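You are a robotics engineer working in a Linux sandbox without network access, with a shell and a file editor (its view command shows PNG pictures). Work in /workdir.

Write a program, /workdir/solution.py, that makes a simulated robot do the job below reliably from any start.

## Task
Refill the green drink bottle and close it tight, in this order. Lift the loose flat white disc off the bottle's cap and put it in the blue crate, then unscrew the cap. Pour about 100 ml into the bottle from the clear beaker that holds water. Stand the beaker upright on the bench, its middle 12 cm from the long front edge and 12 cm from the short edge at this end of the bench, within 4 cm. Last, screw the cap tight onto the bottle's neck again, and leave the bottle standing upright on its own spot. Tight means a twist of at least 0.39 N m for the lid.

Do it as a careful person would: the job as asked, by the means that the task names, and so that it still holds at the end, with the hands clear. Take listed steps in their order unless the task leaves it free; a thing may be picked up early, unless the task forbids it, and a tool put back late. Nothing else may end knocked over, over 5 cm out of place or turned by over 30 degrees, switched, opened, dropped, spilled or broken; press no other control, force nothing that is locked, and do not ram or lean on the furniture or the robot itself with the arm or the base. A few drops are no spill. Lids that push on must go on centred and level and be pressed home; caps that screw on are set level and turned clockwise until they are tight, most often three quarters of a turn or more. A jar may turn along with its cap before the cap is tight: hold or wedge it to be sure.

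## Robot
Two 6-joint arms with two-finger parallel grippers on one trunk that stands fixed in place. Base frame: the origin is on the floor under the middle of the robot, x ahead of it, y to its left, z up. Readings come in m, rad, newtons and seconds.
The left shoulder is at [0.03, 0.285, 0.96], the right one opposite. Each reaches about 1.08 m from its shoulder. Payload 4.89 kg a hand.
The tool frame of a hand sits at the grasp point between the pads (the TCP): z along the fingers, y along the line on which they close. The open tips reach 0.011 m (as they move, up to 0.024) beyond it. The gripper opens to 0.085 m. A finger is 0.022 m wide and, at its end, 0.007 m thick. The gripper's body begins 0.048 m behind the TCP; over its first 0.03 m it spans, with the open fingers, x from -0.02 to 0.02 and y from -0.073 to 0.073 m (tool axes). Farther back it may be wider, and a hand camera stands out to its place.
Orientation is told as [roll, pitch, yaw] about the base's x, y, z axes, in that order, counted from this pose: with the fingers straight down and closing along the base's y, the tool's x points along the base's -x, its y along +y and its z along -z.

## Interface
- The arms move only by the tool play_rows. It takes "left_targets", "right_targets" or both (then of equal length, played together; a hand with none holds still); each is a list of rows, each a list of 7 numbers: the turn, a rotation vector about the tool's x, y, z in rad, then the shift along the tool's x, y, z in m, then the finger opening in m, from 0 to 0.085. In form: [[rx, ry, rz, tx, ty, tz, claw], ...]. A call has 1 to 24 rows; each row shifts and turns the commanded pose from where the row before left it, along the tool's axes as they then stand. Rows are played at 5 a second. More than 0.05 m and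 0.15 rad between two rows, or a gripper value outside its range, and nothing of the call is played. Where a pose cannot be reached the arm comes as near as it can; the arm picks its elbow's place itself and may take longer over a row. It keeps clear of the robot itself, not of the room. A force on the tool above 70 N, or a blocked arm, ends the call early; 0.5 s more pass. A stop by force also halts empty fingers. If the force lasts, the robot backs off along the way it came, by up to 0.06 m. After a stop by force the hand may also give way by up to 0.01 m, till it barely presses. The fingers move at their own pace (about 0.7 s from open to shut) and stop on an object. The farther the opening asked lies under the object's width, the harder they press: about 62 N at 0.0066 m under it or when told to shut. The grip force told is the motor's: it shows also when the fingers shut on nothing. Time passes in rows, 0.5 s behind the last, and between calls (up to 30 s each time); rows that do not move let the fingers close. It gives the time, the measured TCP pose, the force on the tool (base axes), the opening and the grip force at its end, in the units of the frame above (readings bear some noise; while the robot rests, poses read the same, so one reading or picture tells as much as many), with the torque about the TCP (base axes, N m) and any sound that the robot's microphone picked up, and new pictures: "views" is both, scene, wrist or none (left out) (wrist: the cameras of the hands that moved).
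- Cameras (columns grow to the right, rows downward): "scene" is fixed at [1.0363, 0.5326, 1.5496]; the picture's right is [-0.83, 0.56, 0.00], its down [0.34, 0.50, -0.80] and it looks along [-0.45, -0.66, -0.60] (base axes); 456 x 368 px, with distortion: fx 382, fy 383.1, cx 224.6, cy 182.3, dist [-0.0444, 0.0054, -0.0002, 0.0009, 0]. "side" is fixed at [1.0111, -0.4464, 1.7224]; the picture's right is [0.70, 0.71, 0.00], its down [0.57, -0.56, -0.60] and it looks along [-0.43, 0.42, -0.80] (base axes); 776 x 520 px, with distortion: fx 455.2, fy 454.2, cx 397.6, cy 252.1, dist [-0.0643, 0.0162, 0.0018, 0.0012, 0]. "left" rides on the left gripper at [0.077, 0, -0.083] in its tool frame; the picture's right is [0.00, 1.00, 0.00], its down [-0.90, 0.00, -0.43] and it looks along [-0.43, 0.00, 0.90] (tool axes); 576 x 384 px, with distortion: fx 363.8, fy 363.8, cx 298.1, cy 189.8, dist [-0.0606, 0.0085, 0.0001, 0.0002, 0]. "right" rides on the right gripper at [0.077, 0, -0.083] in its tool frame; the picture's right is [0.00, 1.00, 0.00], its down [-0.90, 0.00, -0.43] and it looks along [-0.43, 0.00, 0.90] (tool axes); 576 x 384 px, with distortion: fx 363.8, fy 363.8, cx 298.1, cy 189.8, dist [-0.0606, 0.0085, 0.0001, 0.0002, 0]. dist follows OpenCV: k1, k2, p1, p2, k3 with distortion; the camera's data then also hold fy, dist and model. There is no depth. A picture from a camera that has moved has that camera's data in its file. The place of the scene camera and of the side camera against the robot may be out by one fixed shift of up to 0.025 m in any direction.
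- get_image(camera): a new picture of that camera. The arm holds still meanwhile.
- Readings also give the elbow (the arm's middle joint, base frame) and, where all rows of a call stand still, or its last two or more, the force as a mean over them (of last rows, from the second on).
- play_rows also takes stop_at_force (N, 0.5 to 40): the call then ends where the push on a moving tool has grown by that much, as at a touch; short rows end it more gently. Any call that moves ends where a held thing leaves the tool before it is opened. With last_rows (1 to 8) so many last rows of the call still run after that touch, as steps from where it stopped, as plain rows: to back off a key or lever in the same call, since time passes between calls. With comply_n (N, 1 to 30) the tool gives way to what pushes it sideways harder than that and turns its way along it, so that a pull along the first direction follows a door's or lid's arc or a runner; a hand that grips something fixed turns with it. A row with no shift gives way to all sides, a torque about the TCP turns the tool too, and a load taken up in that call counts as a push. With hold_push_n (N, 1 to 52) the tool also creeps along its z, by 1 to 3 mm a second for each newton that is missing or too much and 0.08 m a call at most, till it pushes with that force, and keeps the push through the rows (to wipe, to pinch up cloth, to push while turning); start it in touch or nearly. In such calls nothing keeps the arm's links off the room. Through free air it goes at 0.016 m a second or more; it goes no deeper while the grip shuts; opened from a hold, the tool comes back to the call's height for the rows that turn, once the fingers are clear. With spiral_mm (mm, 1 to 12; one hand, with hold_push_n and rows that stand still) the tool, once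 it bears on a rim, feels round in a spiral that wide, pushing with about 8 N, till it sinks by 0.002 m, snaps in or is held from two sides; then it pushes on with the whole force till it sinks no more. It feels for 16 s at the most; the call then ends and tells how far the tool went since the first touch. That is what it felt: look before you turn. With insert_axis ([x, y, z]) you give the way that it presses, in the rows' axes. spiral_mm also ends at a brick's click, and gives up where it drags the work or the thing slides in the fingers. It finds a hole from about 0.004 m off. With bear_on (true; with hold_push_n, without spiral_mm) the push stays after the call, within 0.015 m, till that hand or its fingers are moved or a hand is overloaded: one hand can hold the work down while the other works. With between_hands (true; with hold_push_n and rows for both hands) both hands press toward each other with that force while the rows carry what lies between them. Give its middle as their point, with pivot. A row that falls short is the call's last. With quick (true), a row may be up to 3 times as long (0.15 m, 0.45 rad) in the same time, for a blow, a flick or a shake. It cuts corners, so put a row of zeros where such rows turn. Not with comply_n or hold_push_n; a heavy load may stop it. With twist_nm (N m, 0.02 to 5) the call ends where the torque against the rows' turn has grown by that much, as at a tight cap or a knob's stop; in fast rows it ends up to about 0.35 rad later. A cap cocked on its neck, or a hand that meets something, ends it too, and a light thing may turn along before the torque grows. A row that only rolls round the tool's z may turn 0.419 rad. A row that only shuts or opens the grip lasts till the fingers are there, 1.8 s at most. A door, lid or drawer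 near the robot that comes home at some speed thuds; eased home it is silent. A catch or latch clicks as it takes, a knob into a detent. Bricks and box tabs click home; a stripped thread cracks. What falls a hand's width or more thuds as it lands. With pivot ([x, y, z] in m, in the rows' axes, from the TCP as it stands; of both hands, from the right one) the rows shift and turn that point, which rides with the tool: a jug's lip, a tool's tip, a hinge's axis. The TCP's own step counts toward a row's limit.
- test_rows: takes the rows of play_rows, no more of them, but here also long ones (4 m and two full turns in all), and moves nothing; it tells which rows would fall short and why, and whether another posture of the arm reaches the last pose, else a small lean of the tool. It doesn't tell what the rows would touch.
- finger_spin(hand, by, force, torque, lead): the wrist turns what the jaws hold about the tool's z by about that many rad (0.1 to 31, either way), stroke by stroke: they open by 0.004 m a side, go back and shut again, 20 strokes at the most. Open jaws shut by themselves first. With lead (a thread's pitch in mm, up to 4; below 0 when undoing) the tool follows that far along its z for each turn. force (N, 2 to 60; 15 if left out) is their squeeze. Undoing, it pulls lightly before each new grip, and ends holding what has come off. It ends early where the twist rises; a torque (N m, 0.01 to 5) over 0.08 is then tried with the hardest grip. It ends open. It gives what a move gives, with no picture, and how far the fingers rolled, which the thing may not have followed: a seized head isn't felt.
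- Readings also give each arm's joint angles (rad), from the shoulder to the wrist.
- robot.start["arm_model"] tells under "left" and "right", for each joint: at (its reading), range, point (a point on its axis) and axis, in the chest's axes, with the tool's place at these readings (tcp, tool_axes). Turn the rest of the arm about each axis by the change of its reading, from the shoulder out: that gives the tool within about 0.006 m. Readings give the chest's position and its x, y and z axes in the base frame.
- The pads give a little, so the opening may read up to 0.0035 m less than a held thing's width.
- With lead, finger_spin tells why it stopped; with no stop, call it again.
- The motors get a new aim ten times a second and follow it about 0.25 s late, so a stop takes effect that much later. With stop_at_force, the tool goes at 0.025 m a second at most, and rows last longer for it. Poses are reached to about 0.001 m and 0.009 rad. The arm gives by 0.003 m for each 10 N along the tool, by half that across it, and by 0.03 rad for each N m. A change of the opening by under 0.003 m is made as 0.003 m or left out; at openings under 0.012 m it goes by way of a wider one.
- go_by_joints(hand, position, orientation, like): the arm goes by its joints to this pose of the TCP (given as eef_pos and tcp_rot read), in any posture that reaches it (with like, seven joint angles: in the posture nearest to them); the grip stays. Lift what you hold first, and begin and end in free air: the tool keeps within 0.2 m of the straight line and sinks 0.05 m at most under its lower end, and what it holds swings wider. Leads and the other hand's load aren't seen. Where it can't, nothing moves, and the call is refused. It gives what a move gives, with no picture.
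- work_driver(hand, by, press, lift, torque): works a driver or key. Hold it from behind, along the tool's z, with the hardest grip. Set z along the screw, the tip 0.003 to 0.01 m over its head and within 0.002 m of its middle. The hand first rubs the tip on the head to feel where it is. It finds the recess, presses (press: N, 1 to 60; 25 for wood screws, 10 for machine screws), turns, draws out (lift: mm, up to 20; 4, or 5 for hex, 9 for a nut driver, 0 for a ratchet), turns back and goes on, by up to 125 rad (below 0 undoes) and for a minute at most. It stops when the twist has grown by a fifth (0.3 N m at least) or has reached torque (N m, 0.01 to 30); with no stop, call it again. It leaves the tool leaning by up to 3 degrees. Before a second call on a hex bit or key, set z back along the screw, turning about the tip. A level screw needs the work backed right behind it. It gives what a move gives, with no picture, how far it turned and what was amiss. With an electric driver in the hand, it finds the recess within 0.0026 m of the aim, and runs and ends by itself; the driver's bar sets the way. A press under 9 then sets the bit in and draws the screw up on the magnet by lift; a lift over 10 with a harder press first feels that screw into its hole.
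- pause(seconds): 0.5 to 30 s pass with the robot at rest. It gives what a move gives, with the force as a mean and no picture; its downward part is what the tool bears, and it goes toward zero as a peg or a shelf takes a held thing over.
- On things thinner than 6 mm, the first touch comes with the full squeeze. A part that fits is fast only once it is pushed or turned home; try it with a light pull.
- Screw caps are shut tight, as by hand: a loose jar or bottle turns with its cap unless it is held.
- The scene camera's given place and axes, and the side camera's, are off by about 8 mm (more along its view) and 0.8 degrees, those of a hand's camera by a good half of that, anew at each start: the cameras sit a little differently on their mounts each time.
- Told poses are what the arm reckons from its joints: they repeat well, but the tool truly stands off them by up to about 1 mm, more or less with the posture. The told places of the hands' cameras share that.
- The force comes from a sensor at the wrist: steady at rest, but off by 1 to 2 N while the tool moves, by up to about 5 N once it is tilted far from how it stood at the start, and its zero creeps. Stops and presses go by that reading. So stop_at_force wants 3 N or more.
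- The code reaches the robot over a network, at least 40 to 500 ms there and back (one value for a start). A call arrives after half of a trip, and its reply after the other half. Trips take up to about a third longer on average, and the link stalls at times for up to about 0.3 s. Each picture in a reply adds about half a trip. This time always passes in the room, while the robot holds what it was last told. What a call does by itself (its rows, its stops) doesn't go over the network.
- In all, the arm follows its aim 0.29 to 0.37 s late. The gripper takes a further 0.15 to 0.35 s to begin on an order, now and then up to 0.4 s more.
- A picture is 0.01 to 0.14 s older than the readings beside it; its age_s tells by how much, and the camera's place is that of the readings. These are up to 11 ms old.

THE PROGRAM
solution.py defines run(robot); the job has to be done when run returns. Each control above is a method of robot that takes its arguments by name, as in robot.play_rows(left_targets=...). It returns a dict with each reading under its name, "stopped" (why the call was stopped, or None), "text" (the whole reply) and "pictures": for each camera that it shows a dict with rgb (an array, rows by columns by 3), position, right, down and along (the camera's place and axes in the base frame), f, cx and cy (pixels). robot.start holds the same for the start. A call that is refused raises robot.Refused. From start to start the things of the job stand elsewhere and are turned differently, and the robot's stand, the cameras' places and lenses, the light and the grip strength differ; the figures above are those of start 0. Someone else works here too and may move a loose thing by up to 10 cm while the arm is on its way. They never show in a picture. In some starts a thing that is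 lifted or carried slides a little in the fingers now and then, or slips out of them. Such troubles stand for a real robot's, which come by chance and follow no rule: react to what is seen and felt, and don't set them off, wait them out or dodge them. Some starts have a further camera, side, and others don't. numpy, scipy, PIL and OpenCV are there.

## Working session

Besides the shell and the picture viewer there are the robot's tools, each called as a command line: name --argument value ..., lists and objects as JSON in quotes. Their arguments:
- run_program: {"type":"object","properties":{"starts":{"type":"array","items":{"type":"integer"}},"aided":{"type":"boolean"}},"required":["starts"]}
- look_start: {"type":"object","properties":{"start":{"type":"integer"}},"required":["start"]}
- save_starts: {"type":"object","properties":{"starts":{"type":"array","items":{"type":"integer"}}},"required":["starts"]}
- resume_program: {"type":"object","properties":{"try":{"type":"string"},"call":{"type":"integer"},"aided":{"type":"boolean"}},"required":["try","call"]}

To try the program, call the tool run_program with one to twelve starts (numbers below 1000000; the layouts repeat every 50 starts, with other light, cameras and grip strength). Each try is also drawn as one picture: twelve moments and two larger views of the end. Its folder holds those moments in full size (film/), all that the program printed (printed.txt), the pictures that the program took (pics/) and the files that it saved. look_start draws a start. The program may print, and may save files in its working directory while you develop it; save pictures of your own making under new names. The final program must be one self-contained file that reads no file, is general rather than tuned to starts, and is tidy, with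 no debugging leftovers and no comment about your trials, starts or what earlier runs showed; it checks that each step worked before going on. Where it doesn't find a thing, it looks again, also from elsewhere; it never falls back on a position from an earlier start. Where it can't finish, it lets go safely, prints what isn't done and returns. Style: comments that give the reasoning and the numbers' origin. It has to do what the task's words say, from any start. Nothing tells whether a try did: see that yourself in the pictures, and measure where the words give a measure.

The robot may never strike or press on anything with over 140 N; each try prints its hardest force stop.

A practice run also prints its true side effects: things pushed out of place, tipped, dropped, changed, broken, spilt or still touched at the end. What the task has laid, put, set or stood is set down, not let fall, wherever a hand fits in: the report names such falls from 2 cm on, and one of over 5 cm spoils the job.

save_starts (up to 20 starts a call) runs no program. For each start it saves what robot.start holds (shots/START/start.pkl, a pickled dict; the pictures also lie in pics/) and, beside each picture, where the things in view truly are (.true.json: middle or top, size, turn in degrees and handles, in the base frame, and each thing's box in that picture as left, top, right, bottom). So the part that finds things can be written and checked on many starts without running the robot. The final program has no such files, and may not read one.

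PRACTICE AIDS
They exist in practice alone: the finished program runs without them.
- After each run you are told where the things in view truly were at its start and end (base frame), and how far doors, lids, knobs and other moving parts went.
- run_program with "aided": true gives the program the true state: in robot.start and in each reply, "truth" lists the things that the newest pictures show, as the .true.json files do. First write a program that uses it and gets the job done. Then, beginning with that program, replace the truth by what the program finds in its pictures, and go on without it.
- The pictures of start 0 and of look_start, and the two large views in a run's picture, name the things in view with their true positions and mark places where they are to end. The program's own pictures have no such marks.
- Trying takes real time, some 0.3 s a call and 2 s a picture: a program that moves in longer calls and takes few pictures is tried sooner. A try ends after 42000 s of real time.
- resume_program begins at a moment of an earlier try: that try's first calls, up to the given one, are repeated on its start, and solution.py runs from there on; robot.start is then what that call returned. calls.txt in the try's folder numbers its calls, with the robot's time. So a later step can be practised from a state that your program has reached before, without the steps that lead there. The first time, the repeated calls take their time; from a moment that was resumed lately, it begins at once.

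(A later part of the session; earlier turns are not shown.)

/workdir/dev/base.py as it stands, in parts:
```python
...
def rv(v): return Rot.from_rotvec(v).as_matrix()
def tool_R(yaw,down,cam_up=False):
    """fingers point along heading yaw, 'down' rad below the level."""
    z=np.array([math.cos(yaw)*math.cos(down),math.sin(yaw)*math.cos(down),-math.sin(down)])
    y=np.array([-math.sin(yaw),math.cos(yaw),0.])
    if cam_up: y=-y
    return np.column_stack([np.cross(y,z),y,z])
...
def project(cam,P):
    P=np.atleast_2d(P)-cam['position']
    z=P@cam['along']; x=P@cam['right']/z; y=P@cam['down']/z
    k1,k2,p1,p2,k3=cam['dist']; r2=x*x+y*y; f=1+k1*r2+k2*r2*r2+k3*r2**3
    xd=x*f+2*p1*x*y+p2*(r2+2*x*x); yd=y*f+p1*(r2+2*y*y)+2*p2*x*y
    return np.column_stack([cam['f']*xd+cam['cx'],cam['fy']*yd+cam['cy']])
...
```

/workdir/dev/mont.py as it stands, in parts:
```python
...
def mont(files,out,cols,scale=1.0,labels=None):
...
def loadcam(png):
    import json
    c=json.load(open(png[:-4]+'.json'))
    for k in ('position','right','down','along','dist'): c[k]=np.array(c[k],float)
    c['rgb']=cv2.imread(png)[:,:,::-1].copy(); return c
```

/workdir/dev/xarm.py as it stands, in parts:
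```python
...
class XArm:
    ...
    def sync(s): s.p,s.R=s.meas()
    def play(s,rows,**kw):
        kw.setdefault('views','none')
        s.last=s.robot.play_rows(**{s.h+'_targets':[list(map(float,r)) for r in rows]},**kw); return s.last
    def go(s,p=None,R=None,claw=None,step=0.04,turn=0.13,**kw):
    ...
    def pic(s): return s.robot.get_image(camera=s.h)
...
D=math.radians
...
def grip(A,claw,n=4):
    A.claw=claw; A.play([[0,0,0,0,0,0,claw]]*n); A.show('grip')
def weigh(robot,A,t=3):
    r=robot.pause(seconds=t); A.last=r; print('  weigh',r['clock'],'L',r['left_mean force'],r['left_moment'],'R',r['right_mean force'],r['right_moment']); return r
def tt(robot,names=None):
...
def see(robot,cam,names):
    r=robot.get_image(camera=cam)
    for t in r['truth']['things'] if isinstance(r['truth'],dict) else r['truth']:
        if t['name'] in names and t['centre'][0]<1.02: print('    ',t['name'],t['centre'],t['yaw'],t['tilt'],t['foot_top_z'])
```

resume_program --try "006_start11" --call 85 --aided true

```text
start 11: the program ran to its end; ended at 184 s after 24 calls; force stops 0; side effects: drink was pushed out of place; drink is still touched; drink/cap is still touched; picture: runs/009_start11/film.png
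truly, at the start (base frame, m): plastic lid middle [0.91, -0.065, 1.014], turned -90.0 degrees; sample crate middle [0.671, -0.171, 0.83], turned -99.0 degrees; drink bottle middle [0.91, -0.065, 0.892], turned -35.0 degrees; beaker middle [0.659, 0.269, 0.841], turned -147.0 degrees; lab bench middle [0.977, -1.565, 0.39], turned -90.0 degrees
truly, at the end (base frame, m): plastic lid middle [0.619, -0.133, 0.789], turned -33.0 degrees; sample crate middle [0.671, -0.171, 0.83], turned -99.0 degrees; drink bottle middle [0.618, -0.172, 1.051], turned -39.0 degrees; beaker middle [0.659, 0.269, 0.841], turned -147.0 degrees; lab bench middle [0.977, -1.565, 0.39], turned -90.0 degrees; lid middle [0.621, 0.079, 1.217], turned -125.0 degrees; sample bag middle [0.747, -0.17, 0.843], turned -9.0 degrees; sample bag middle [0.759, -0.132, 0.848], turned -9.0 degrees; sample bag middle [0.755, -0.117, 0.845], turned -9.0 degrees; sample bag middle [0.761, -0.156, 0.841], turned -9.0 degrees; sample bag middle [0.749, -0.198, 0.834], turned -9.0 degrees; sample bag middle [0.753, -0.212, 0.839], turned -9.0 degrees; sample bag middle [0.737, -0.234, 0.833], turned -9.0 degrees; sample bag middle [0.588, -0.442, 0.783], turned 2.0 degrees; sample bag middle [0.661, -0.445, 0.783], turned 2.0 degrees; test order form middle [0.774, -0.41, 0.78], its own corners [[0.743, -0.514, 0.78], [0.862, -0.473, 0.78], [0.804, -0.307, 0.78], [0.686, -0.347, 0.78]], 100% lying open
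 left t 120.0 p [0.6205 0.0811 1.2323] err [-0.9 -0.2  0.3] rot [ 0.0003  0.0028 -0.    ] F [0.7, 0.5, -0.1] M [-0.09, 0.11, -0.02] gap 0.0372 52.8
     drink bottle [0.621, 0.08, 1.042] -38.0 0 [0.929, 1.154]
 right t 123.0 p [ 0.6162 -0.1729  1.081 ] err [-0.5  0.1  0.1] rot [0. 0. 0.] F [1.7, 1.4, -2.7] M [0.26, -0.27, -0.1] gap 0.0588 20.3
     drink bottle [0.62, -0.171, 1.052] -38.0 0 [0.939, 1.164]
     drink bottle [0.62, -0.171, 1.052] -38.0 0 [0.939, 1.164]
     drink bottle [0.62, -0.171, 1.052] -38.0 0 [0.939, 1.164]
     drink bottle [0.62, -0.171, 1.052] -38.0 0 [0.939, 1.164]
     drink bottle [0.62, -0.171, 1.052] -38.0 0 [0.939, 1.164]
 right t 168.8 p [0.6169 0.077  1.0702] err [ 0.2  0.  -0.7] rot [ 0.    -0.    -0.002] F [1.9, 1.0, -2.4] M [0.24, -0.21, -0.04] gap 0.0588 18.8
     drink bottle [0.619, 0.079, 1.041] -39.0 2 [0.927, 1.155]
 right t 171.8 p [ 0.6155 -0.1732  1.0809] err [-1.2 -0.2  0. ] rot [0. 0. 0.] F [1.9, 1.6, -2.2] M [0.2, -0.18, -0.12] gap 0.0588 18.7
     drink bottle [0.618, -0.172, 1.052] -39.0 2 [0.938, 1.165]
 right t 174.9 p [0.6165 0.0771 1.0704] err [-0.2  0.1 -0.5] rot [ 0.    -0.    -0.002] F [2.2, 0.8, -2.6] M [0.27, -0.24, 0.02] gap 0.0588 18.9
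     drink bottle [0.619, 0.079, 1.041] -39.0 2 [0.927, 1.155]
 right t 177.9 p [ 0.6161 -0.1735  1.0808] err [-0.6 -0.5 -0.1] rot [ 0.0004  0.0003 -0.0001] F [1.9, 1.7, -2.2] M [0.21, -0.17, -0.12] gap 0.0588 19.1
     drink bottle [0.619, -0.172, 1.051] -39.0 2 [0.938, 1.165]
 right t 180.9 p [0.6169 0.077  1.0707] err [ 0.2  0.  -0.2] rot [ 0.    -0.    -0.002] F [2.2, 1.1, -1.6] M [0.19, -0.13, -0.03] gap 0.0588 19.0
     drink bottle [0.619, 0.079, 1.041] -39.0 2 [0.928, 1.155]
 right t 184.0 p [ 0.6157 -0.1737  1.0807] err [-1.  -0.7 -0.2] rot [ 0.0004  0.0003 -0.0001] F [2.0, 1.3, -2.2] M [0.22, -0.17, -0.09] gap 0.0588 19.0
     drink bottle [0.618, -0.172, 1.051] -39.0 2 [0.938, 1.165]
```

```bash
cd /workdir; cat > /tmp/main.py <<'E'
def run(robot):
    L=XArm(robot,'left'); A=XArm(robot,'right'); L.claw=0.02; A.claw=0.055
    W=A.p.copy(); B=['drink bottle']
    L.go(L.p+0.03*Z)
    A.go(W+[0,-0.2,0.01],step=0.025)
    L.go([0.74,0.13,1.2],tool_R(0,D(90)))
    L.go([0.74,0.13,0.82],step=0.03)
    r=L.go([0.74,0.13,0.795],step=0.004,stop_at_force=4); L.sync()
    grip(L,0.055); L.go(L.p+0.18*Z,claw=0.04)
    b=np.array([0.659,0.269,0.902]); u=np.array([math.cos(D(-45)),math.sin(D(-45)),0]); ax=np.cross(u,Z)
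    R=rv(-ax*D(6))@tool_R(D(45),D(90)); g=b+0.0412*u-0.006*Z
    L.go(g+0.1*Z,R)
    L.go(g+0.04*Z)
    L.go(g,step=0.008,stop_at_force=4); weigh(robot,L,2)
    for c in (0.012,0.0): grip(L,c)
    see(robot,'left',['beaker']); weigh(robot,L,2)
    L.go(g+0.02*Z,step=0.005); weigh(robot,L,2); see(robot,'left',['beaker'])
    L.go(g+0.2*Z,step=0.015); see(robot,'right',B)
    M=np.array([0.621,0.08,1.154-0.1])
    lip_t=R.T@(b-0.045*u-g); print('lip',lip_t)
    def pose(th,off,h):
        Rt=rv(ax*D(th))@R
        return M+off*u+h*Z-Rt@lip_t,Rt
    L.go(g+0.33*Z,step=0.015)
    A.go(W+[0,0,0.0],step=0.015); see(robot,'right',B)
    A.go(W-0.1*Z,step=0.015); see(robot,'right',B)
    L.go(*pose(10,0.03,0.17),step=0.015,turn=0.05)
    L.go(*pose(35,0.03,0.06),step=0.01,turn=0.05); see(robot,'left',['beaker'])
    L.go(*pose(42,0.004,0.022),step=0.005,turn=0.03); T=tt(robot,['beaker','drink bottle']); L.pic(); A.pic(); print(L.last['left_joint angles'])
    weigh(robot,L,3)
E
cat dev/base.py dev/xarm.py /tmp/main.py > solution.py
```

```text
(no output)
```

resume_program --try "006_start11" --call 85 --aided true

```text
start 11: the program ran to its end; ended at 181 s after 34 calls; force stops 0; side effects: water jug tipped; drink was pushed out of place; drink is still touched; water jug is still touched; picture: runs/010_start11/film.png
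truly, at the start (base frame, m): plastic lid middle [0.91, -0.065, 1.014], turned -90.0 degrees; sample crate middle [0.671, -0.171, 0.83], turned -99.0 degrees; drink bottle middle [0.91, -0.065, 0.892], turned -35.0 degrees; beaker middle [0.659, 0.269, 0.841], turned -147.0 degrees; lab bench middle [0.977, -1.565, 0.39], turned -90.0 degrees
truly, at the end (base frame, m): plastic lid middle [0.619, -0.133, 0.789], turned -33.0 degrees; sample crate middle [0.671, -0.171, 0.83], turned -99.0 degrees; drink bottle middle [0.621, 0.081, 0.942], turned -38.0 degrees; beaker middle [0.678, 0.022, 1.06], turned -144.0 degrees; lab bench middle [0.977, -1.565, 0.39], turned -90.0 degrees; lid middle [0.738, 0.129, 0.788], turned 107.0 degrees; sample bag middle [0.755, -0.117, 0.845], turned -9.0 degrees; sample bag middle [0.759, -0.132, 0.848], turned -9.0 degrees; drinking glass middle [0.889, 0.121, 0.838], turned -90.0 degrees; sample bag middle [0.761, -0.156, 0.841], turned -9.0 degrees; sample bag middle [0.747, -0.17, 0.843], turned -9.0 degrees; sample bag middle [0.749, -0.198, 0.834], turned -9.0 degrees; sample bag middle [0.753, -0.212, 0.839], turned -9.0 degrees; sample bag middle [0.737, -0.234, 0.833], turned -9.0 degrees
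-0.1672  0.8   ] rot [0.0037 0.0009 0.0016] F [0.3, 0.2, -0.2] M [-0.03, 0.06, -0.01] gap 0.012 0.0
grip left t 148.3 p [0.6883 0.2397 0.8968] err [ 0.1672 -0.1672  0.8   ] rot [ 0.0051  0.0051 -0.0004] F [0.0, 1.0, -0.2] M [0.04, -0.01, -0.01] gap 0.0072 52.9
     beaker [0.659, 0.268, 0.841] -147.0 0 [0.78, 0.902]
  weigh 151.0 L [0.22, 0.7, -0.1] [0.07, 0.03, -0.02] R [2.55, 0.92, -2.39] [0.23, -0.17, 0.03]
 left t 152.7 p [0.688  0.2397 0.9161] err [-0.1328 -0.1672  0.1   ] rot [0.0002 0.0002 0.0016] F [0.0, 0.3, -3.4] M [-0.13, -0.07, -0.01] gap 0.0072 52.9
  weigh 155.3 L [-0.34, 0.19, -3.32] [-0.11, -0.11, -0.02] R [2.55, 0.95, -2.41] [0.24, -0.18, 0.02]
     beaker [0.659, 0.268, 0.86] -147.0 1 [0.799, 0.921]
 left t 158.7 p [0.6887 0.2392 1.097 ] err [ 0.5672 -0.6672  1.    ] rot [0.0002 0.0002 0.0016] F [0.1, 1.2, -3.7] M [-0.28, -0.06, 0.0] gap 0.0072 52.5
     drink bottle [0.621, -0.12, 1.052] -38.0 0 [0.939, 1.164]
lip [0.     0.0864 0.003 ]
 left t 161.4 p [0.689  0.2388 1.2269] err [ 0.8672 -1.0672  0.9   ] rot [0.0002 0.0002 0.0016] F [0.5, 0.6, -3.4] M [-0.18, -0.02, -0.02] gap 0.0072 52.4
 right t 164.9 p [0.616  0.0773 1.0702] err [-0.7  0.3 -0.7] rot [ 0.    -0.    -0.002] F [2.4, 1.0, -2.2] M [0.24, -0.2, 0.0] gap 0.0588 19.5
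     drink bottle [0.62, 0.08, 1.041] -38.0 0 [0.929, 1.154]
 right t 167.1 p [0.6159 0.0777 0.9709] err [-0.8  0.7  0. ] rot [0. 0. 0.] F [2.0, 1.0, -1.8] M [0.21, -0.15, -0.02] gap 0.0588 19.3
     drink bottle [0.621, 0.081, 0.941] -38.0 0 [0.829, 1.054]
 left t 171.4 p [ 0.7036 -0.0025  1.2331] err [ 0.6235 -0.5235  0.0404] rot [-0.0015 -0.0058 -0.0004] F [-0.3, 0.6, -3.3] M [-0.18, -0.08, -0.02] gap 0.0072 52.7
 left t 173.9 p [0.6958 0.0056 1.1593] err [ 1.2239 -0.8239  0.7726] rot [ 0.0029  0.0001 -0.0004] F [-0.3, 0.9, -2.9] M [-0.12, 0.05, -0.05] gap 0.0072 53.0
     beaker [0.694, 0.006, 1.09] -145.0 35 [1.009, 1.17]
 left t 176.5 p [0.673  0.028  1.1293] err [ 1.0361 -1.0361  0.0798] rot [ 0.0038  0.0009 -0.0024] F [-1.1, -0.1, -3.3] M [-0.01, -0.02, 0.05] gap 0.0072 52.0
   T {'name': 'drink bottle', 'centre': [0.621, 0.081, 0.942], 'size': [0.064, 0.064, 0.225], 'yaw': -38.0, 'tilt': 0, 'foot_top_z': [0.829, 1.054]}
   T {'name': 'beaker', 'centre': [0.678, 0.022, 1.06], 'size': [0.092, 0.09, 0.122], 'yaw': -144.0, 'tilt': 42, 'foot_top_z': [0.98, 1.141]}
[0.288, 0.264, 0.0, 1.56, 2.389, 1.29, 1.155]
  weigh 180.6 L [-1.14, -0.17, -3.32] [-0.01, -0.02, 0.05] R [2.24, 1.18, -2.19] [0.24, -0.2, -0.01]
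```

```bash
cd /workdir; tail -1 runs/010_start11/calls.txt; cat > /tmp/main.py <<'E'
def run(robot):
    L=XArm(robot,'left'); A=XArm(robot,'right'); L.claw=0.0; A.claw=0.055
    L.show=lambda *a:None
    b=np.array([0.659,0.269,0.902]); u=np.array([math.cos(D(-45)),math.sin(D(-45)),0]); ax=np.cross(u,Z)
    R=rv(-ax*D(6))@tool_R(D(45),D(90)); g=b+0.0412*u-0.006*Z
    M=np.array([0.621,0.081,1.054])
    lip_t=R.T@(b-0.045*u-g)
    def pose(th,off,h):
        Rt=rv(ax*D(th))@R
        return M+off*u+h*Z-Rt@lip_t,Rt
    r=robot.pause(seconds=4); w0=r['right_mean force'][2]; l0=r['left_mean force'][2]
    th=44; shots=0
    while th<80:
        L.go(*pose(th,0.004,0.018),step=0.003,turn=0.01)
        ws=[]
        for k in range(2):
            r=robot.pause(seconds=1.5); ws.append((round(w0-r['right_mean force'][2],2),round(r['left_mean force'][2]-l0,2)))
        print(th,r['clock'],ws,r['right_mean force'][:2],[l for l in r['text'].split('\n') if not l.startswith(('left_','right_','chest','clock'))])
        if ws[-1][0]>0.15 and shots<2:
            shots+=1; th+=1.5
            L.go(*pose(th,0.004,0.018),step=0.003,turn=0.03,views='both'); A.pic()
        if ws[-1][0]>0.95: break
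        th+=1.5
    tt(robot)
    L.go(*pose(44,0.004,0.022),step=0.005,turn=0.03)
    r=robot.pause(seconds=4); print(w0-r['right_mean force'][2],r['left_mean force'][2]-l0); A.pic(); L.pic()
E
cat dev/base.py dev/xarm.py /tmp/main.py > solution.py
```

```text
119 180.6 s pause
```

resume_program --try "010_start11" --call 119 --aided true

```text
start 11: the program ran to its end; ended at 278 s after 56 calls; force stops 0; side effects: water jug tipped; spilled 53 ml or g; drink was pushed out of place; drink is still touched; water jug is still touched; something was spilt; picture: runs/011_start11/film.png
truly, at the start (base frame, m): plastic lid middle [0.91, -0.065, 1.014], turned -90.0 degrees; sample crate middle [0.671, -0.171, 0.83], turned -99.0 degrees; drink bottle middle [0.91, -0.065, 0.892], turned -35.0 degrees; beaker middle [0.659, 0.269, 0.841], turned -147.0 degrees; lab bench middle [0.977, -1.565, 0.39], turned -90.0 degrees
truly, at the end (base frame, m): plastic lid middle [0.619, -0.133, 0.789], turned -33.0 degrees; sample crate middle [0.671, -0.171, 0.83], turned -99.0 degrees; drink bottle middle [0.621, 0.081, 0.941], turned -38.0 degrees; beaker middle [0.676, 0.025, 1.066], turned -140.0 degrees; lab bench middle [0.977, -1.565, 0.39], turned -90.0 degrees; lid middle [0.738, 0.129, 0.788], turned 107.0 degrees; sample bag middle [0.755, -0.117, 0.845], turned -9.0 degrees; sample bag middle [0.759, -0.132, 0.848], turned -9.0 degrees; drinking glass middle [0.889, 0.121, 0.838], turned -90.0 degrees; sample bag middle [0.761, -0.156, 0.84], turned -9.0 degrees; sample bag middle [0.746, -0.17, 0.842], turned -9.0 degrees; sample bag middle [0.749, -0.198, 0.834], turned -9.0 degrees; sample bag middle [0.753, -0.212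, 0.839], turned -9.0 degrees; sample bag middle [0.737, -0.234, 0.833], turned -9.0 degrees
44 190.8 [(-0.08, 0.27), (-0.08, 0.28)] [2.2, 1.21] []
45.5 196.3 [(-0.07, -0.11), (-0.09, -0.13)] [2.21, 1.24] []
47.0 201.7 [(-0.11, -0.01), (-0.09, 0.01)] [2.21, 1.28] []
48.5 207.2 [(-0.09, -0.06), (-0.06, -0.06)] [2.19, 1.26] []
50.0 212.7 [(-0.03, 0.24), (-0.03, 0.24)] [2.26, 1.23] []
51.5 218.1 [(-0.04, 0.36), (-0.03, 0.37)] [2.25, 1.27] []
53.0 223.6 [(-0.02, 0.39), (0.0, 0.37)] [2.28, 1.22] []
54.5 229.0 [(0.08, -0.4), (0.11, -0.32)] [2.27, 1.25] []
56.0 234.5 [(0.12, 0.09), (0.17, 0.17)] [2.25, 1.22] []
59.0 241.1 [(0.3, 0.23), (0.35, 0.3)] [2.26, 1.22] []
62.0 247.8 [(0.47, 0.19), (0.53, 0.25)] [2.28, 1.25] []
63.5 253.3 [(0.59, 0.65), (0.63, 0.67)] [2.28, 1.26] []
65.0 258.8 [(0.69, 0.7), (0.69, 0.73)] [2.29, 1.25] []
66.5 264.2 [(0.76, 0.96), (0.81, 1.0)] [2.29, 1.26] []
68.0 269.7 [(0.93, 1.68), (1.0, 1.74)] [2.28, 1.3] []
   T {'name': 'plastic lid', 'centre': [0.619, -0.133, 0.789], 'size': [0.074, 0.074, 0.011], 'yaw': -33.0, 'tilt': 0, 'foot_top_z': [0.784, 0.795]}
   T {'name': 'drink bottle', 'centre': [0.621, 0.081, 0.942], 'size': [0.064, 0.064, 0.225], 'yaw': -38.0, 'tilt': 0, 'foot_top_z': [0.829, 1.054]}
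   T {'name': 'beaker', 'centre': [0.674, 0.026, 1.093], 'size': [0.092, 0.09, 0.122], 'yaw': -138.0, 'tilt': 68, 'foot_top_z': [1.025, 1.162]}
   T {'name': 'lid', 'centre': [0.738, 0.129, 0.788], 'size': [0.038, 0.038, 0.016], 'yaw': 107.0, 'tilt': 0, 'foot_top_z': [0.78, 0.796]}
0.9899999999999998 1.54
```

```bash
cd /workdir; ls runs/011_start11/pics/*.png | tail -16 | xargs -n1 basename | tr '\n' ' '; python3 - <<'E'
import sys,glob; sys.path.insert(0,'/workdir/dev')
from base import *; from mont import *
fs=sorted(glob.glob('/workdir/runs/011_start11/pics/*.png'))[-14:]
L=[];N=[]
for f in fs:
    c=loadcam(f); im=c['rgb'][:,:,::-1].copy()
    if 'scene' in f or 'side' in f:
        u,v=project(c,np.array([.63,.07,1.03]))[0].astype(int); h=70
        im=cv2.copyMakeBorder(im,200,200,200,200,0)
        im=cv2.resize(im[v+200-h:v+200+h,u+200-int(h*1.5):u+200+int(h*1.5)],(576,384),interpolation=cv2.INTER_CUBIC)
    L.append((255*(im/255.)**0.7).astype(np.uint8)); N.append(f[-14:])
mont(L[2:],'/tmp/a.png',4,0.8,N[2:])
E
```

```text
180_left.png 180_scene.png 181_right.png 185_left.png 185_scene.png 186_right.png 203_scene.png 204_side.png 207_right.png 208_left.png 
```

View /tmp/a.png

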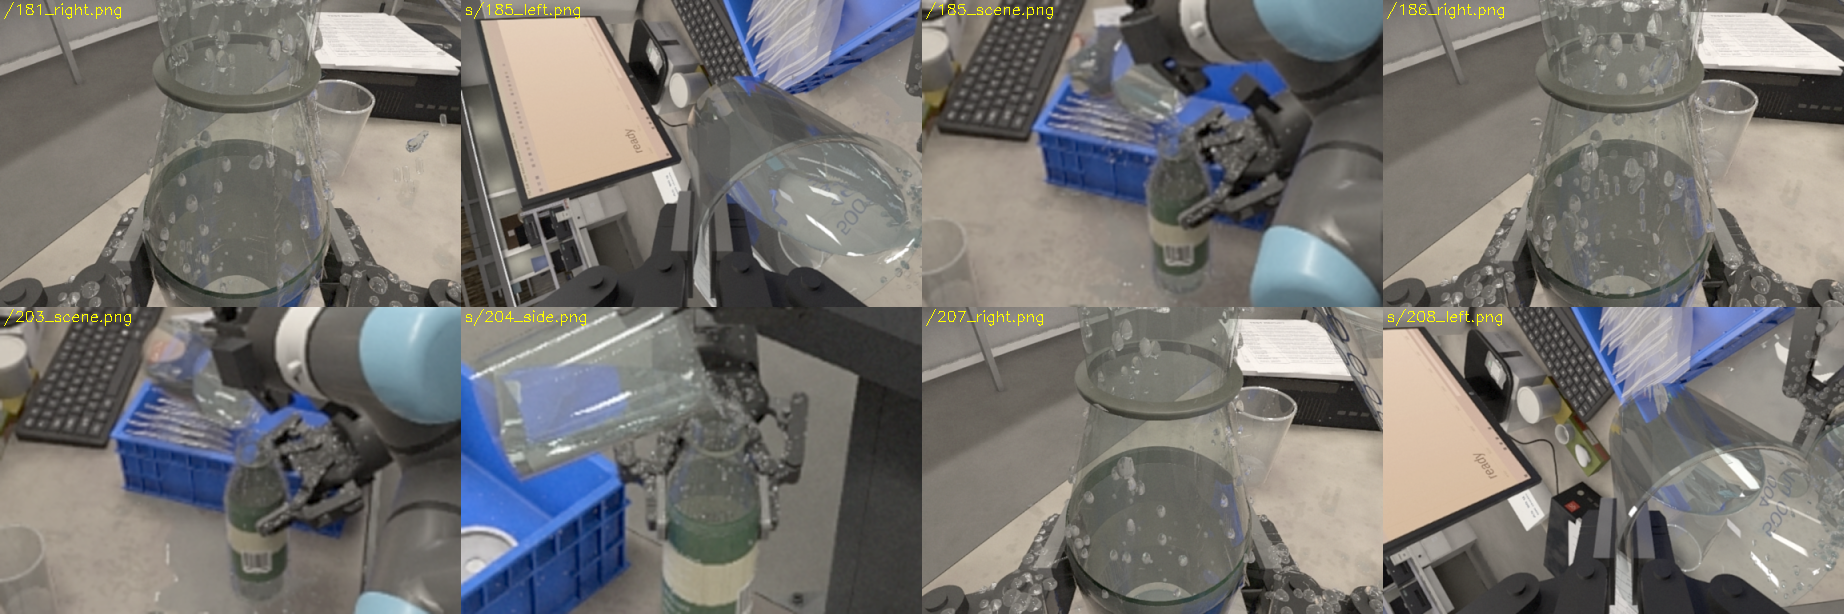

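```bash
cd /workdir; python3 - <<'E'
import sys,glob; sys.path.insert(0,'/workdir/dev')
from base import *; from mont import *
def top(f,c,z,hw=0.065,res=0.00022):
    cam=loadcam(f); u=np.arange(-hw,hw,res); X,Y=np.meshgrid(u,-u)
    uv=project(cam,np.stack([c[0]+X,c[1]+Y,0*X+z],-1).reshape(-1,3)).reshape(*X.shape,2).astype(np.float32)
    im=cv2.remap(cam['rgb'][:,:,::-1].copy(),uv[...,0],uv[...,1],cv2.INTER_CUBIC)
    lab=cv2.cvtColor(im,cv2.COLOR_BGR2LAB); lab[...,0]=cv2.createCLAHE(4,(4,4)).apply(lab[...,0]); im=cv2.cvtColor(lab,cv2.COLOR_LAB2BGR)
    n=len(u)//2; a=np.radians(-147); cv2.circle(im,(int(n+0.06/res*np.cos(a)),int(n-0.06/res*np.sin(a))),5,(0,0,255),-1)
    return im
c=(0.659,0.269)
mont([top('runs/004_start11/pics/008_left.png',c,0.901),top('runs/004_start11/pics/010_left.png',c,0.901),top('runs/007_start11/pics/122_left.png',c,0.901)],'/tmp/a.png',3)
E
```

```text
(no output)
```

View /tmp/a.png

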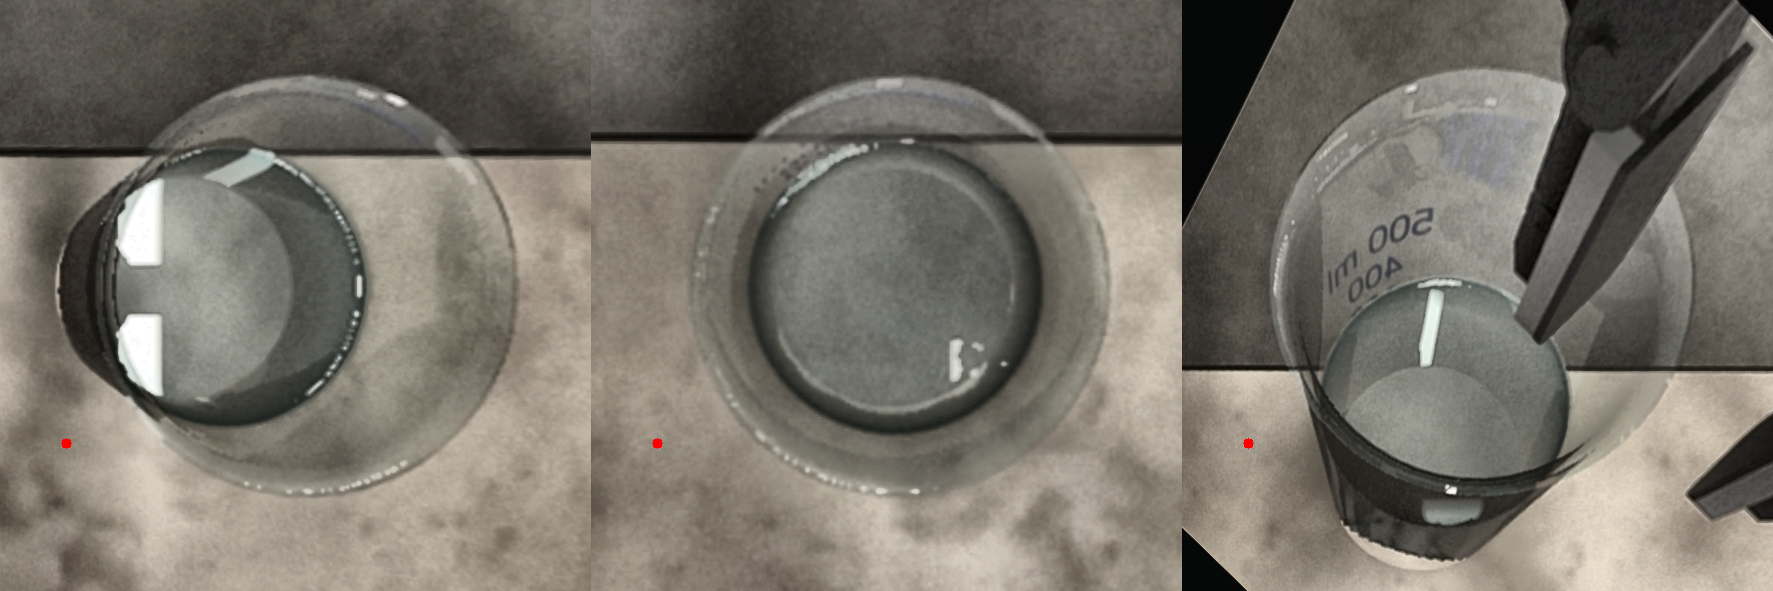

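```bash
cd /workdir; cat > /tmp/main.py <<'E'
def run(robot):
    L=XArm(robot,'left'); A=XArm(robot,'right'); L.claw=0.0; A.claw=0.055
    L.show=lambda *a:None
    A.go(A.p-0.04*Z,step=0.01); A.go(A.p-0.015*Z,step=0.003,stop_at_force=4); A.sync(); grip(A,0.085)
    h=np.array([math.cos(D(35)),math.sin(D(35)),0])
    A.go(A.p-0.06*h+0.03*Z,step=0.01); h=np.array([math.cos(D(45)),math.sin(D(45)),0])
    A.go(np.array([0.621,0.081,0.94])-0.065*h,tool_R(D(45),D(-10),True),step=0.01,turn=0.05)
    b=np.array([0.659,0.269,0.902]); u=np.array([math.cos(D(-45)),math.sin(D(-45)),0]); ax=np.cross(u,Z)
    R=rv(-ax*D(6))@tool_R(D(45),D(90)); g=b+0.0412*u-0.006*Z
    M=np.array([0.621,0.081,1.005])
    lip_t=R.T@(b-0.045*u-g)
    def pose(th,off,h):
        Rt=rv(ax*D(th))@R
        return M+off*u+h*Z-Rt@lip_t,Rt
    L.go(*pose(48,0.004,0.018),step=0.005,turn=0.02); A.pic(); see(robot,'right',['beaker','drink bottle'])
    robot.pause(seconds=0.5)
    for th in (52,54,56,58,60,62,65):
        L.go(*pose(th,0.004,0.018),step=0.003,turn=0.01); A.pic(); robot.pause(seconds=1.5); A.pic()
E
cat dev/base.py dev/xarm.py /tmp/main.py > solution.py
cat > dev/lipview.py <<'E'
import sys,glob; sys.path.insert(0,'/workdir/dev')
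from base import *; from mont import *
def ortho(cam,c,z0,z1,hw,res):
    d=np.array(c)-cam['position'][:2]; d/=np.linalg.norm(d); n=np.array([d[1],-d[0]])
    u=np.arange(-hw,hw,res); z=np.arange(z1,z0,-res); U,Z=np.meshgrid(u,z)
    P=np.stack([c[0]+U*n[0],c[1]+U*n[1],Z],-1).reshape(-1,3)
    uv=project(cam,P).reshape(*U.shape,2).astype(np.float32)
    im=cv2.remap(cam['rgb'][:,:,::-1].copy(),uv[...,0],uv[...,1],cv2.INTER_CUBIC)
    return (255*(im/255.)**0.7).astype(np.uint8)
if __name__=='__main__':
    fs=sorted(glob.glob(sys.argv[1]+'/pics/*right.png'))[-int(sys.argv[2]):]
    mont([ortho(loadcam(f),(0.621,0.081),0.965,1.05,0.045,0.00025) for f in fs],'/tmp/a.png',5,1,[f[-14:] for f in fs])
E
```

```text
(no output)
```

resume_program --try "010_start11" --call 119 --aided true

```text
start 11: the program ran to its end; ended at 223 s after 37 calls; force stops 0; side effects: water jug tipped; spilled 29 ml or g; drink was pushed out of place; water jug is still touched; something was spilt; picture: runs/012_start11/film.png
truly, at the start (base frame, m): plastic lid middle [0.91, -0.065, 1.014], turned -90.0 degrees; sample crate middle [0.671, -0.171, 0.83], turned -99.0 degrees; drink bottle middle [0.91, -0.065, 0.892], turned -35.0 degrees; beaker middle [0.659, 0.269, 0.841], turned -147.0 degrees; lab bench middle [0.977, -1.565, 0.39], turned -90.0 degrees
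truly, at the end (base frame, m): plastic lid middle [0.619, -0.133, 0.789], turned -33.0 degrees; sample crate middle [0.671, -0.171, 0.83], turned -99.0 degrees; drink bottle middle [0.621, 0.081, 0.892], turned -38.0 degrees; beaker middle [0.675, 0.024, 1.039], turned -140.0 degrees; lab bench middle [0.977, -1.565, 0.39], turned -90.0 degrees; lid middle [0.738, 0.129, 0.788], turned 107.0 degrees; sample bag middle [0.755, -0.117, 0.845], turned -9.0 degrees; sample bag middle [0.759, -0.132, 0.848], turned -9.0 degrees; sample bag middle [0.761, -0.156, 0.841], turned -9.0 degrees; sample bag middle [0.747, -0.17, 0.843], turned -9.0 degrees; sample bag middle [0.749, -0.198, 0.834], turned -9.0 degrees; sample bag middle [0.753, -0.212, 0.839], turned -9.0 degrees; sample bag middle [0.737, -0.234, 0.833], turned -9.0 degrees; drinking glass middle [0.889, 0.121, 0.838], turned -90.0 degrees
 right t 182.3 p [0.6165 0.0776 0.931 ] err [0.1 0.2 0. ] rot [ 0.0011 -0.0016 -0.    ] F [1.7, 1.0, -2.0] M [0.22, -0.17, -0.05] gap 0.0588 19.9
STOP stopped in row 6 (right hand): the force on the tool changed by as much as was asked; the commanded pose now lies on the row's line, as far along as the tool got
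 right t 184.2 p [0.616  0.0774 0.9219] err [0. 0. 0.] rot [0. 0. 0.] F [2.4, 1.4, -0.6] M [0.22, -0.17, -0.01] gap 0.0588 20.4
grip right t 186.3 p [0.6161 0.0774 0.9218] err [ 0.1  0.  -0.1] rot [0. 0. 0.] F [2.1, 1.3, -1.3] M [0.19, -0.12, -0.04] gap 0.0852 0.0
 right t 188.4 p [0.5669 0.0424 0.9515] err [ 0.0491 -0.5854 -0.4   ] rot [0. 0. 0.] F [1.8, 1.7, -2.2] M [0.24, -0.23, -0.14] gap 0.0852 0.1
 right t 191.2 p [0.575  0.0351 0.9398] err [-0.0381  0.0619 -0.2   ] rot [-0.0005  0.0019 -0.0019] F [3.0, 1.0, -2.6] M [0.44, -0.39, 0.12] gap 0.0852 0.1
     drink bottle [0.62, 0.081, 0.892] -38.0 0 [0.78, 1.005]
     beaker [0.676, 0.023, 1.016] -143.0 48 [0.936, 1.095]
```

```bash
cd /workdir; python3 dev/lipview.py $(ls -d runs/* | tail -1) 15
```

```text
(no output)
```

View /tmp/a.png

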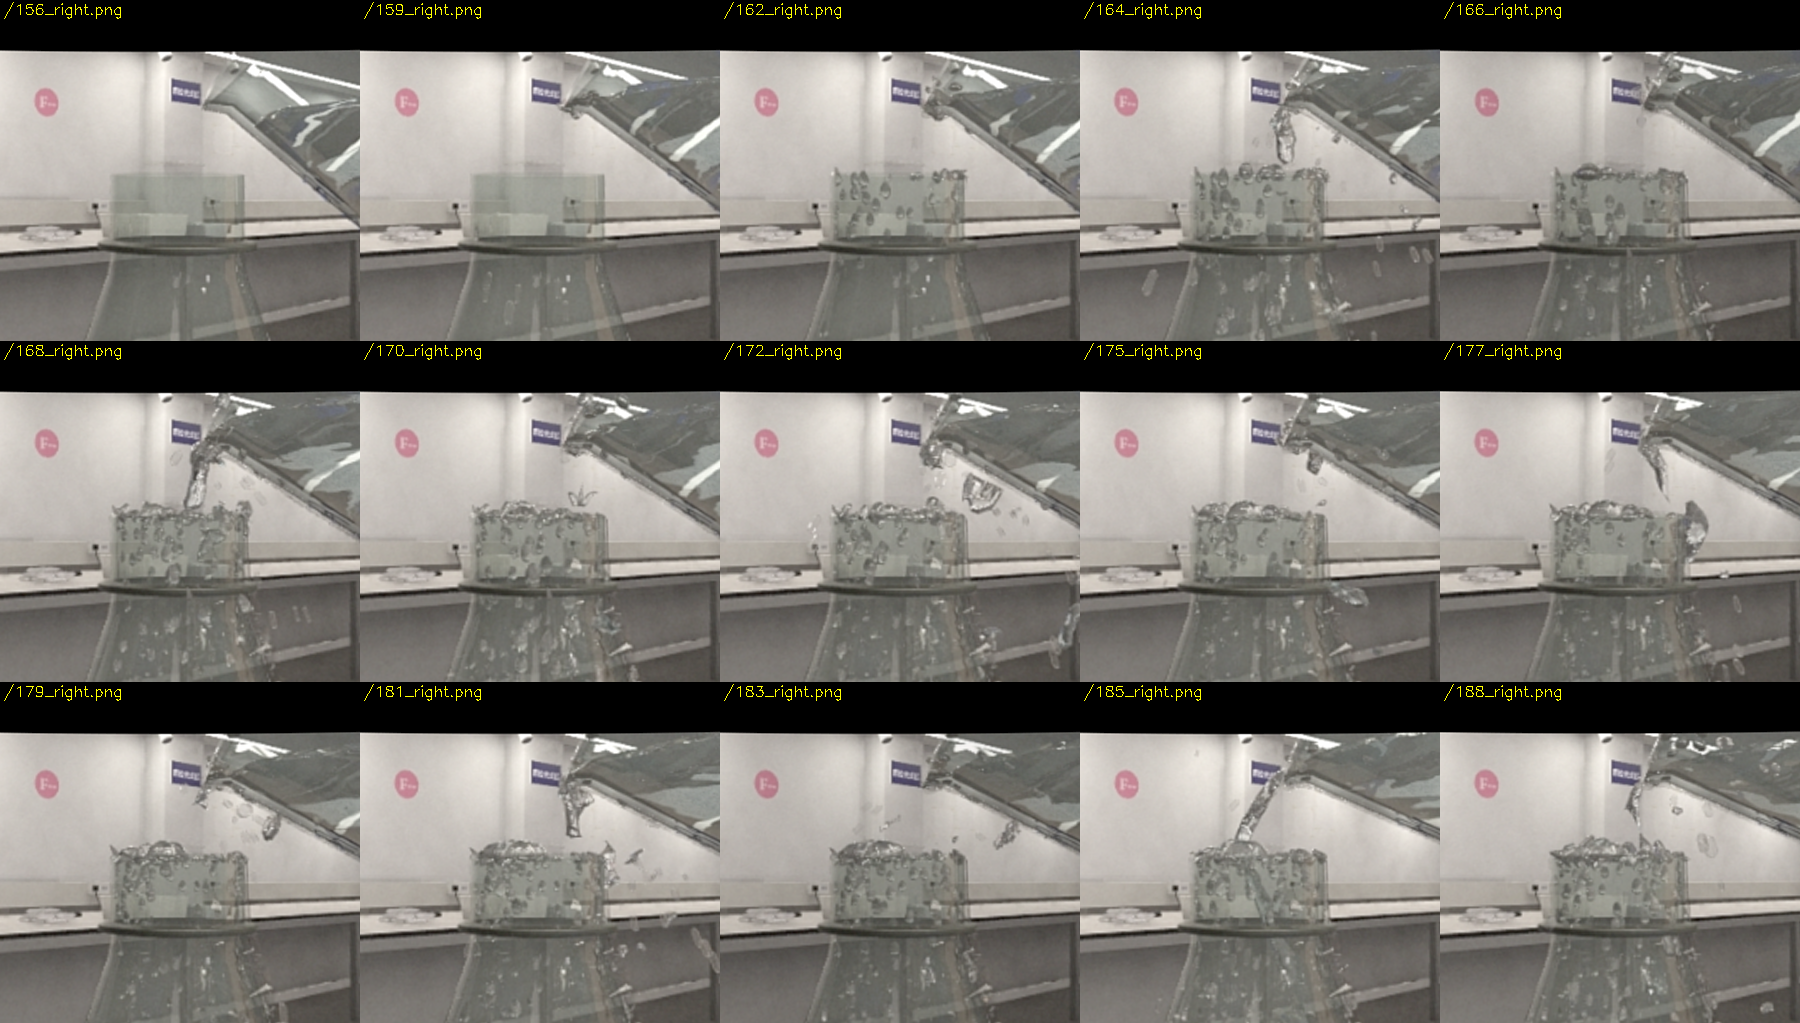

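```bash
cd /workdir; cat > dev/pourx.py <<'E'
def run(robot):
    L=XArm(robot,'left'); A=XArm(robot,'right'); L.claw=0.0; A.claw=0.055
    L.show=A.show=lambda *a:None
    b=np.array([0.659,0.269,0.902]); u=np.array([math.cos(D(-45)),math.sin(D(-45)),0]); ax=np.cross(u,Z)
    R=rv(-ax*D(6))@tool_R(D(45),D(90)); g=b+0.0412*u-0.006*Z
    M=np.array([0.621,0.081,1.054])
    lip_t=R.T@(b-0.0465*u-g-0.001*Z)
    Q=rv(-ax*D(BETA)); n=Q@Z; e=Q@u
    L.go(L.p+0.02*Z,step=0.01)
    A.go(M+Q@(A.p-M),Q@A.R,step=0.008,turn=0.06)
    def pose(th,off,h):
        Rt=rv(ax*D(th))@R
        return M+off*e+h*n-Rt@lip_t,Rt
    def gap(th): return GAP+max(0,math.tan(D(90-th-BETA))*(0.0165-OFF))
    L.go(*pose(44,OFF,gap(44)+0.01),step=0.005,turn=0.02)
    L.go(*pose(TH[0],OFF,gap(TH[0])),step=0.003,turn=0.02); see(robot,'right',['beaker','drink bottle'])
    robot.pause(seconds=1); r=robot.pause(seconds=3); w0=r['right_mean force'][2]
    rows=[]
    for th in TH[1:]:
        p,Rt=pose(th,OFF,gap(th)); rows.append(np.r_[Rot.from_matrix(L.R.T@Rt).as_rotvec(),L.R.T@(p-L.p),0]); L.p,L.R=p,Rt
    t0=r['clock']
    for i in range(0,len(rows),24): r=L.play(rows[i:i+24]); print(r['clock']-t0,len(rows),r['stopped'])
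    robot.pause(seconds=1); r=robot.pause(seconds=3); print('ml',(w0-r['right_mean force'][2])/0.00981); A.pic(); tt(robot,['beaker','drink bottle'])
E
cat > /tmp/par.py <<'E'
BETA=30; OFF=-0.004; GAP=0.004
TH=[48,49.5,51.5,53.5,55.5]+list(np.linspace(56.5,65,16))+[62,57,52,48]
E
cat dev/base.py dev/xarm.py /tmp/par.py dev/pourx.py > solution.py
```

```text
(no output)
```

resume_program --try "010_start11" --call 119 --aided true

```text
start 11: the program ran to its end; ended at 204 s after 13 calls; force stops 0; side effects: water jug tipped; spilled 12 ml or g; drink was pushed out of place; drink is still touched; water jug is still touched; something was spilt; picture: runs/013_start11/film.png
truly, at the start (base frame, m): plastic lid middle [0.91, -0.065, 1.014], turned -90.0 degrees; sample crate middle [0.671, -0.171, 0.83], turned -99.0 degrees; drink bottle middle [0.91, -0.065, 0.892], turned -35.0 degrees; beaker middle [0.659, 0.269, 0.841], turned -147.0 degrees; lab bench middle [0.977, -1.565, 0.39], turned -90.0 degrees
truly, at the end (base frame, m): plastic lid middle [0.619, -0.133, 0.789], turned -33.0 degrees; sample crate middle [0.671, -0.171, 0.83], turned -99.0 degrees; drink bottle middle [0.58, 0.12, 0.956], turned -37.0 degrees; beaker middle [0.675, 0.025, 1.058], turned -143.0 degrees; lab bench middle [0.977, -1.565, 0.39], turned -90.0 degrees; lid middle [0.738, 0.129, 0.788], turned 107.0 degrees; sample bag middle [0.755, -0.117, 0.845], turned -9.0 degrees; sample bag middle [0.759, -0.132, 0.848], turned -9.0 degrees; drinking glass middle [0.889, 0.121, 0.838], turned -90.0 degrees; sample bag middle [0.761, -0.156, 0.841], turned -9.0 degrees; sample bag middle [0.747, -0.17, 0.843], turned -9.0 degrees; sample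 bag middle [0.749, -0.198, 0.834], turned -9.0 degrees; sample bag middle [0.753, -0.212, 0.839], turned -9.0 degrees; sample bag middle [0.737, -0.234, 0.833], turned -9.0 degrees
     drink bottle [0.58, 0.12, 0.956] -37.0 30 [0.841, 1.071]
     beaker [0.675, 0.026, 1.057] -143.0 49 [0.977, 1.137]
5.5 24 None
ml 79.5107033639144
   T {'name': 'drink bottle', 'centre': [0.58, 0.12, 0.956], 'size': [0.064, 0.064, 0.225], 'yaw': -37.0, 'tilt': 30, 'foot_top_z': [0.841, 1.071]}
   T {'name': 'beaker', 'centre': [0.675, 0.025, 1.058], 'size': [0.092, 0.09, 0.122], 'yaw': -143.0, 'tilt': 49, 'foot_top_z': [0.978, 1.138]}
```

```bash
cd /workdir; for d in runs/*; do echo $d $(stat -c '%y' $d/solution.py $d/film.png | cut -c12-19) $(stat -c '%w' $d | cut -c12-19); done; ls -l --time-style=full-iso runs/013_start11/pics | cut -c30- | tail -8; ls -l --time-style=full-iso solution.py;  python3 - <<'E'
import sys,glob; sys.path.insert(0,'/workdir/dev')
from base import *; from mont import *
fs=sorted(glob.glob('/workdir/runs/013_start11/pics/*.png'))[-3:]
L=[];N=[]
for f in fs:
    c=loadcam(f); im=c['rgb'][:,:,::-1].copy()
    if 'scene' in f or 'side' in f:
        u,v=project(c,np.array([.62,.08,1.0]))[0].astype(int); h=80
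        im=cv2.copyMakeBorder(im,200,200,200,200,0)
        im=cv2.resize(im[v+200-h:v+200+h,u+200-int(h*1.5):u+200+int(h*1.5)],(576,384),interpolation=cv2.INTER_CUBIC)
    L.append((255*(im/255.)**0.7).astype(np.uint8)); N.append(f[-14:])
mont(L,'/tmp/a.png',3,1,N)
E
```

```text
runs/004_start11 22:04:44 00:00:00 22:04:44
runs/005_start11 22:09:25 00:00:00 22:09:25
runs/006_start11 22:13:25 00:00:00 22:13:25
runs/007_start11 22:27:03 00:00:00 22:27:03
runs/008_start11 22:41:12 00:00:00 22:41:12
runs/009_start11 22:42:06 00:00:00 22:42:06
runs/010_start11 22:45:49 00:00:00 22:45:49
runs/011_start11 22:50:04 00:00:00 22:50:04
runs/012_start11 00:15:13 00:00:00 00:15:13
runs/013_start11 01:08:23 00:00:00 01:08:23
76 1970-01-01 00:00:00.000000000 +0000 153_right.json
00 1970-01-01 00:00:00.000000000 +0000 153_right.png
77 1970-01-01 00:00:00.000000000 +0000 160_right.json
04 1970-01-01 00:00:00.000000000 +0000 160_right.png
77 1970-01-01 00:00:00.000000000 +0000 161_scene.json
19 1970-01-01 00:00:00.000000000 +0000 161_scene.png
75 1970-01-01 00:00:00.000000000 +0000 162_side.json
45 1970-01-01 00:00:00.000000000 +0000 162_side.png
-rw-r--r-- 1 agent agent 6952 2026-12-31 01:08:04.351554296 +0000 solution.py
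```

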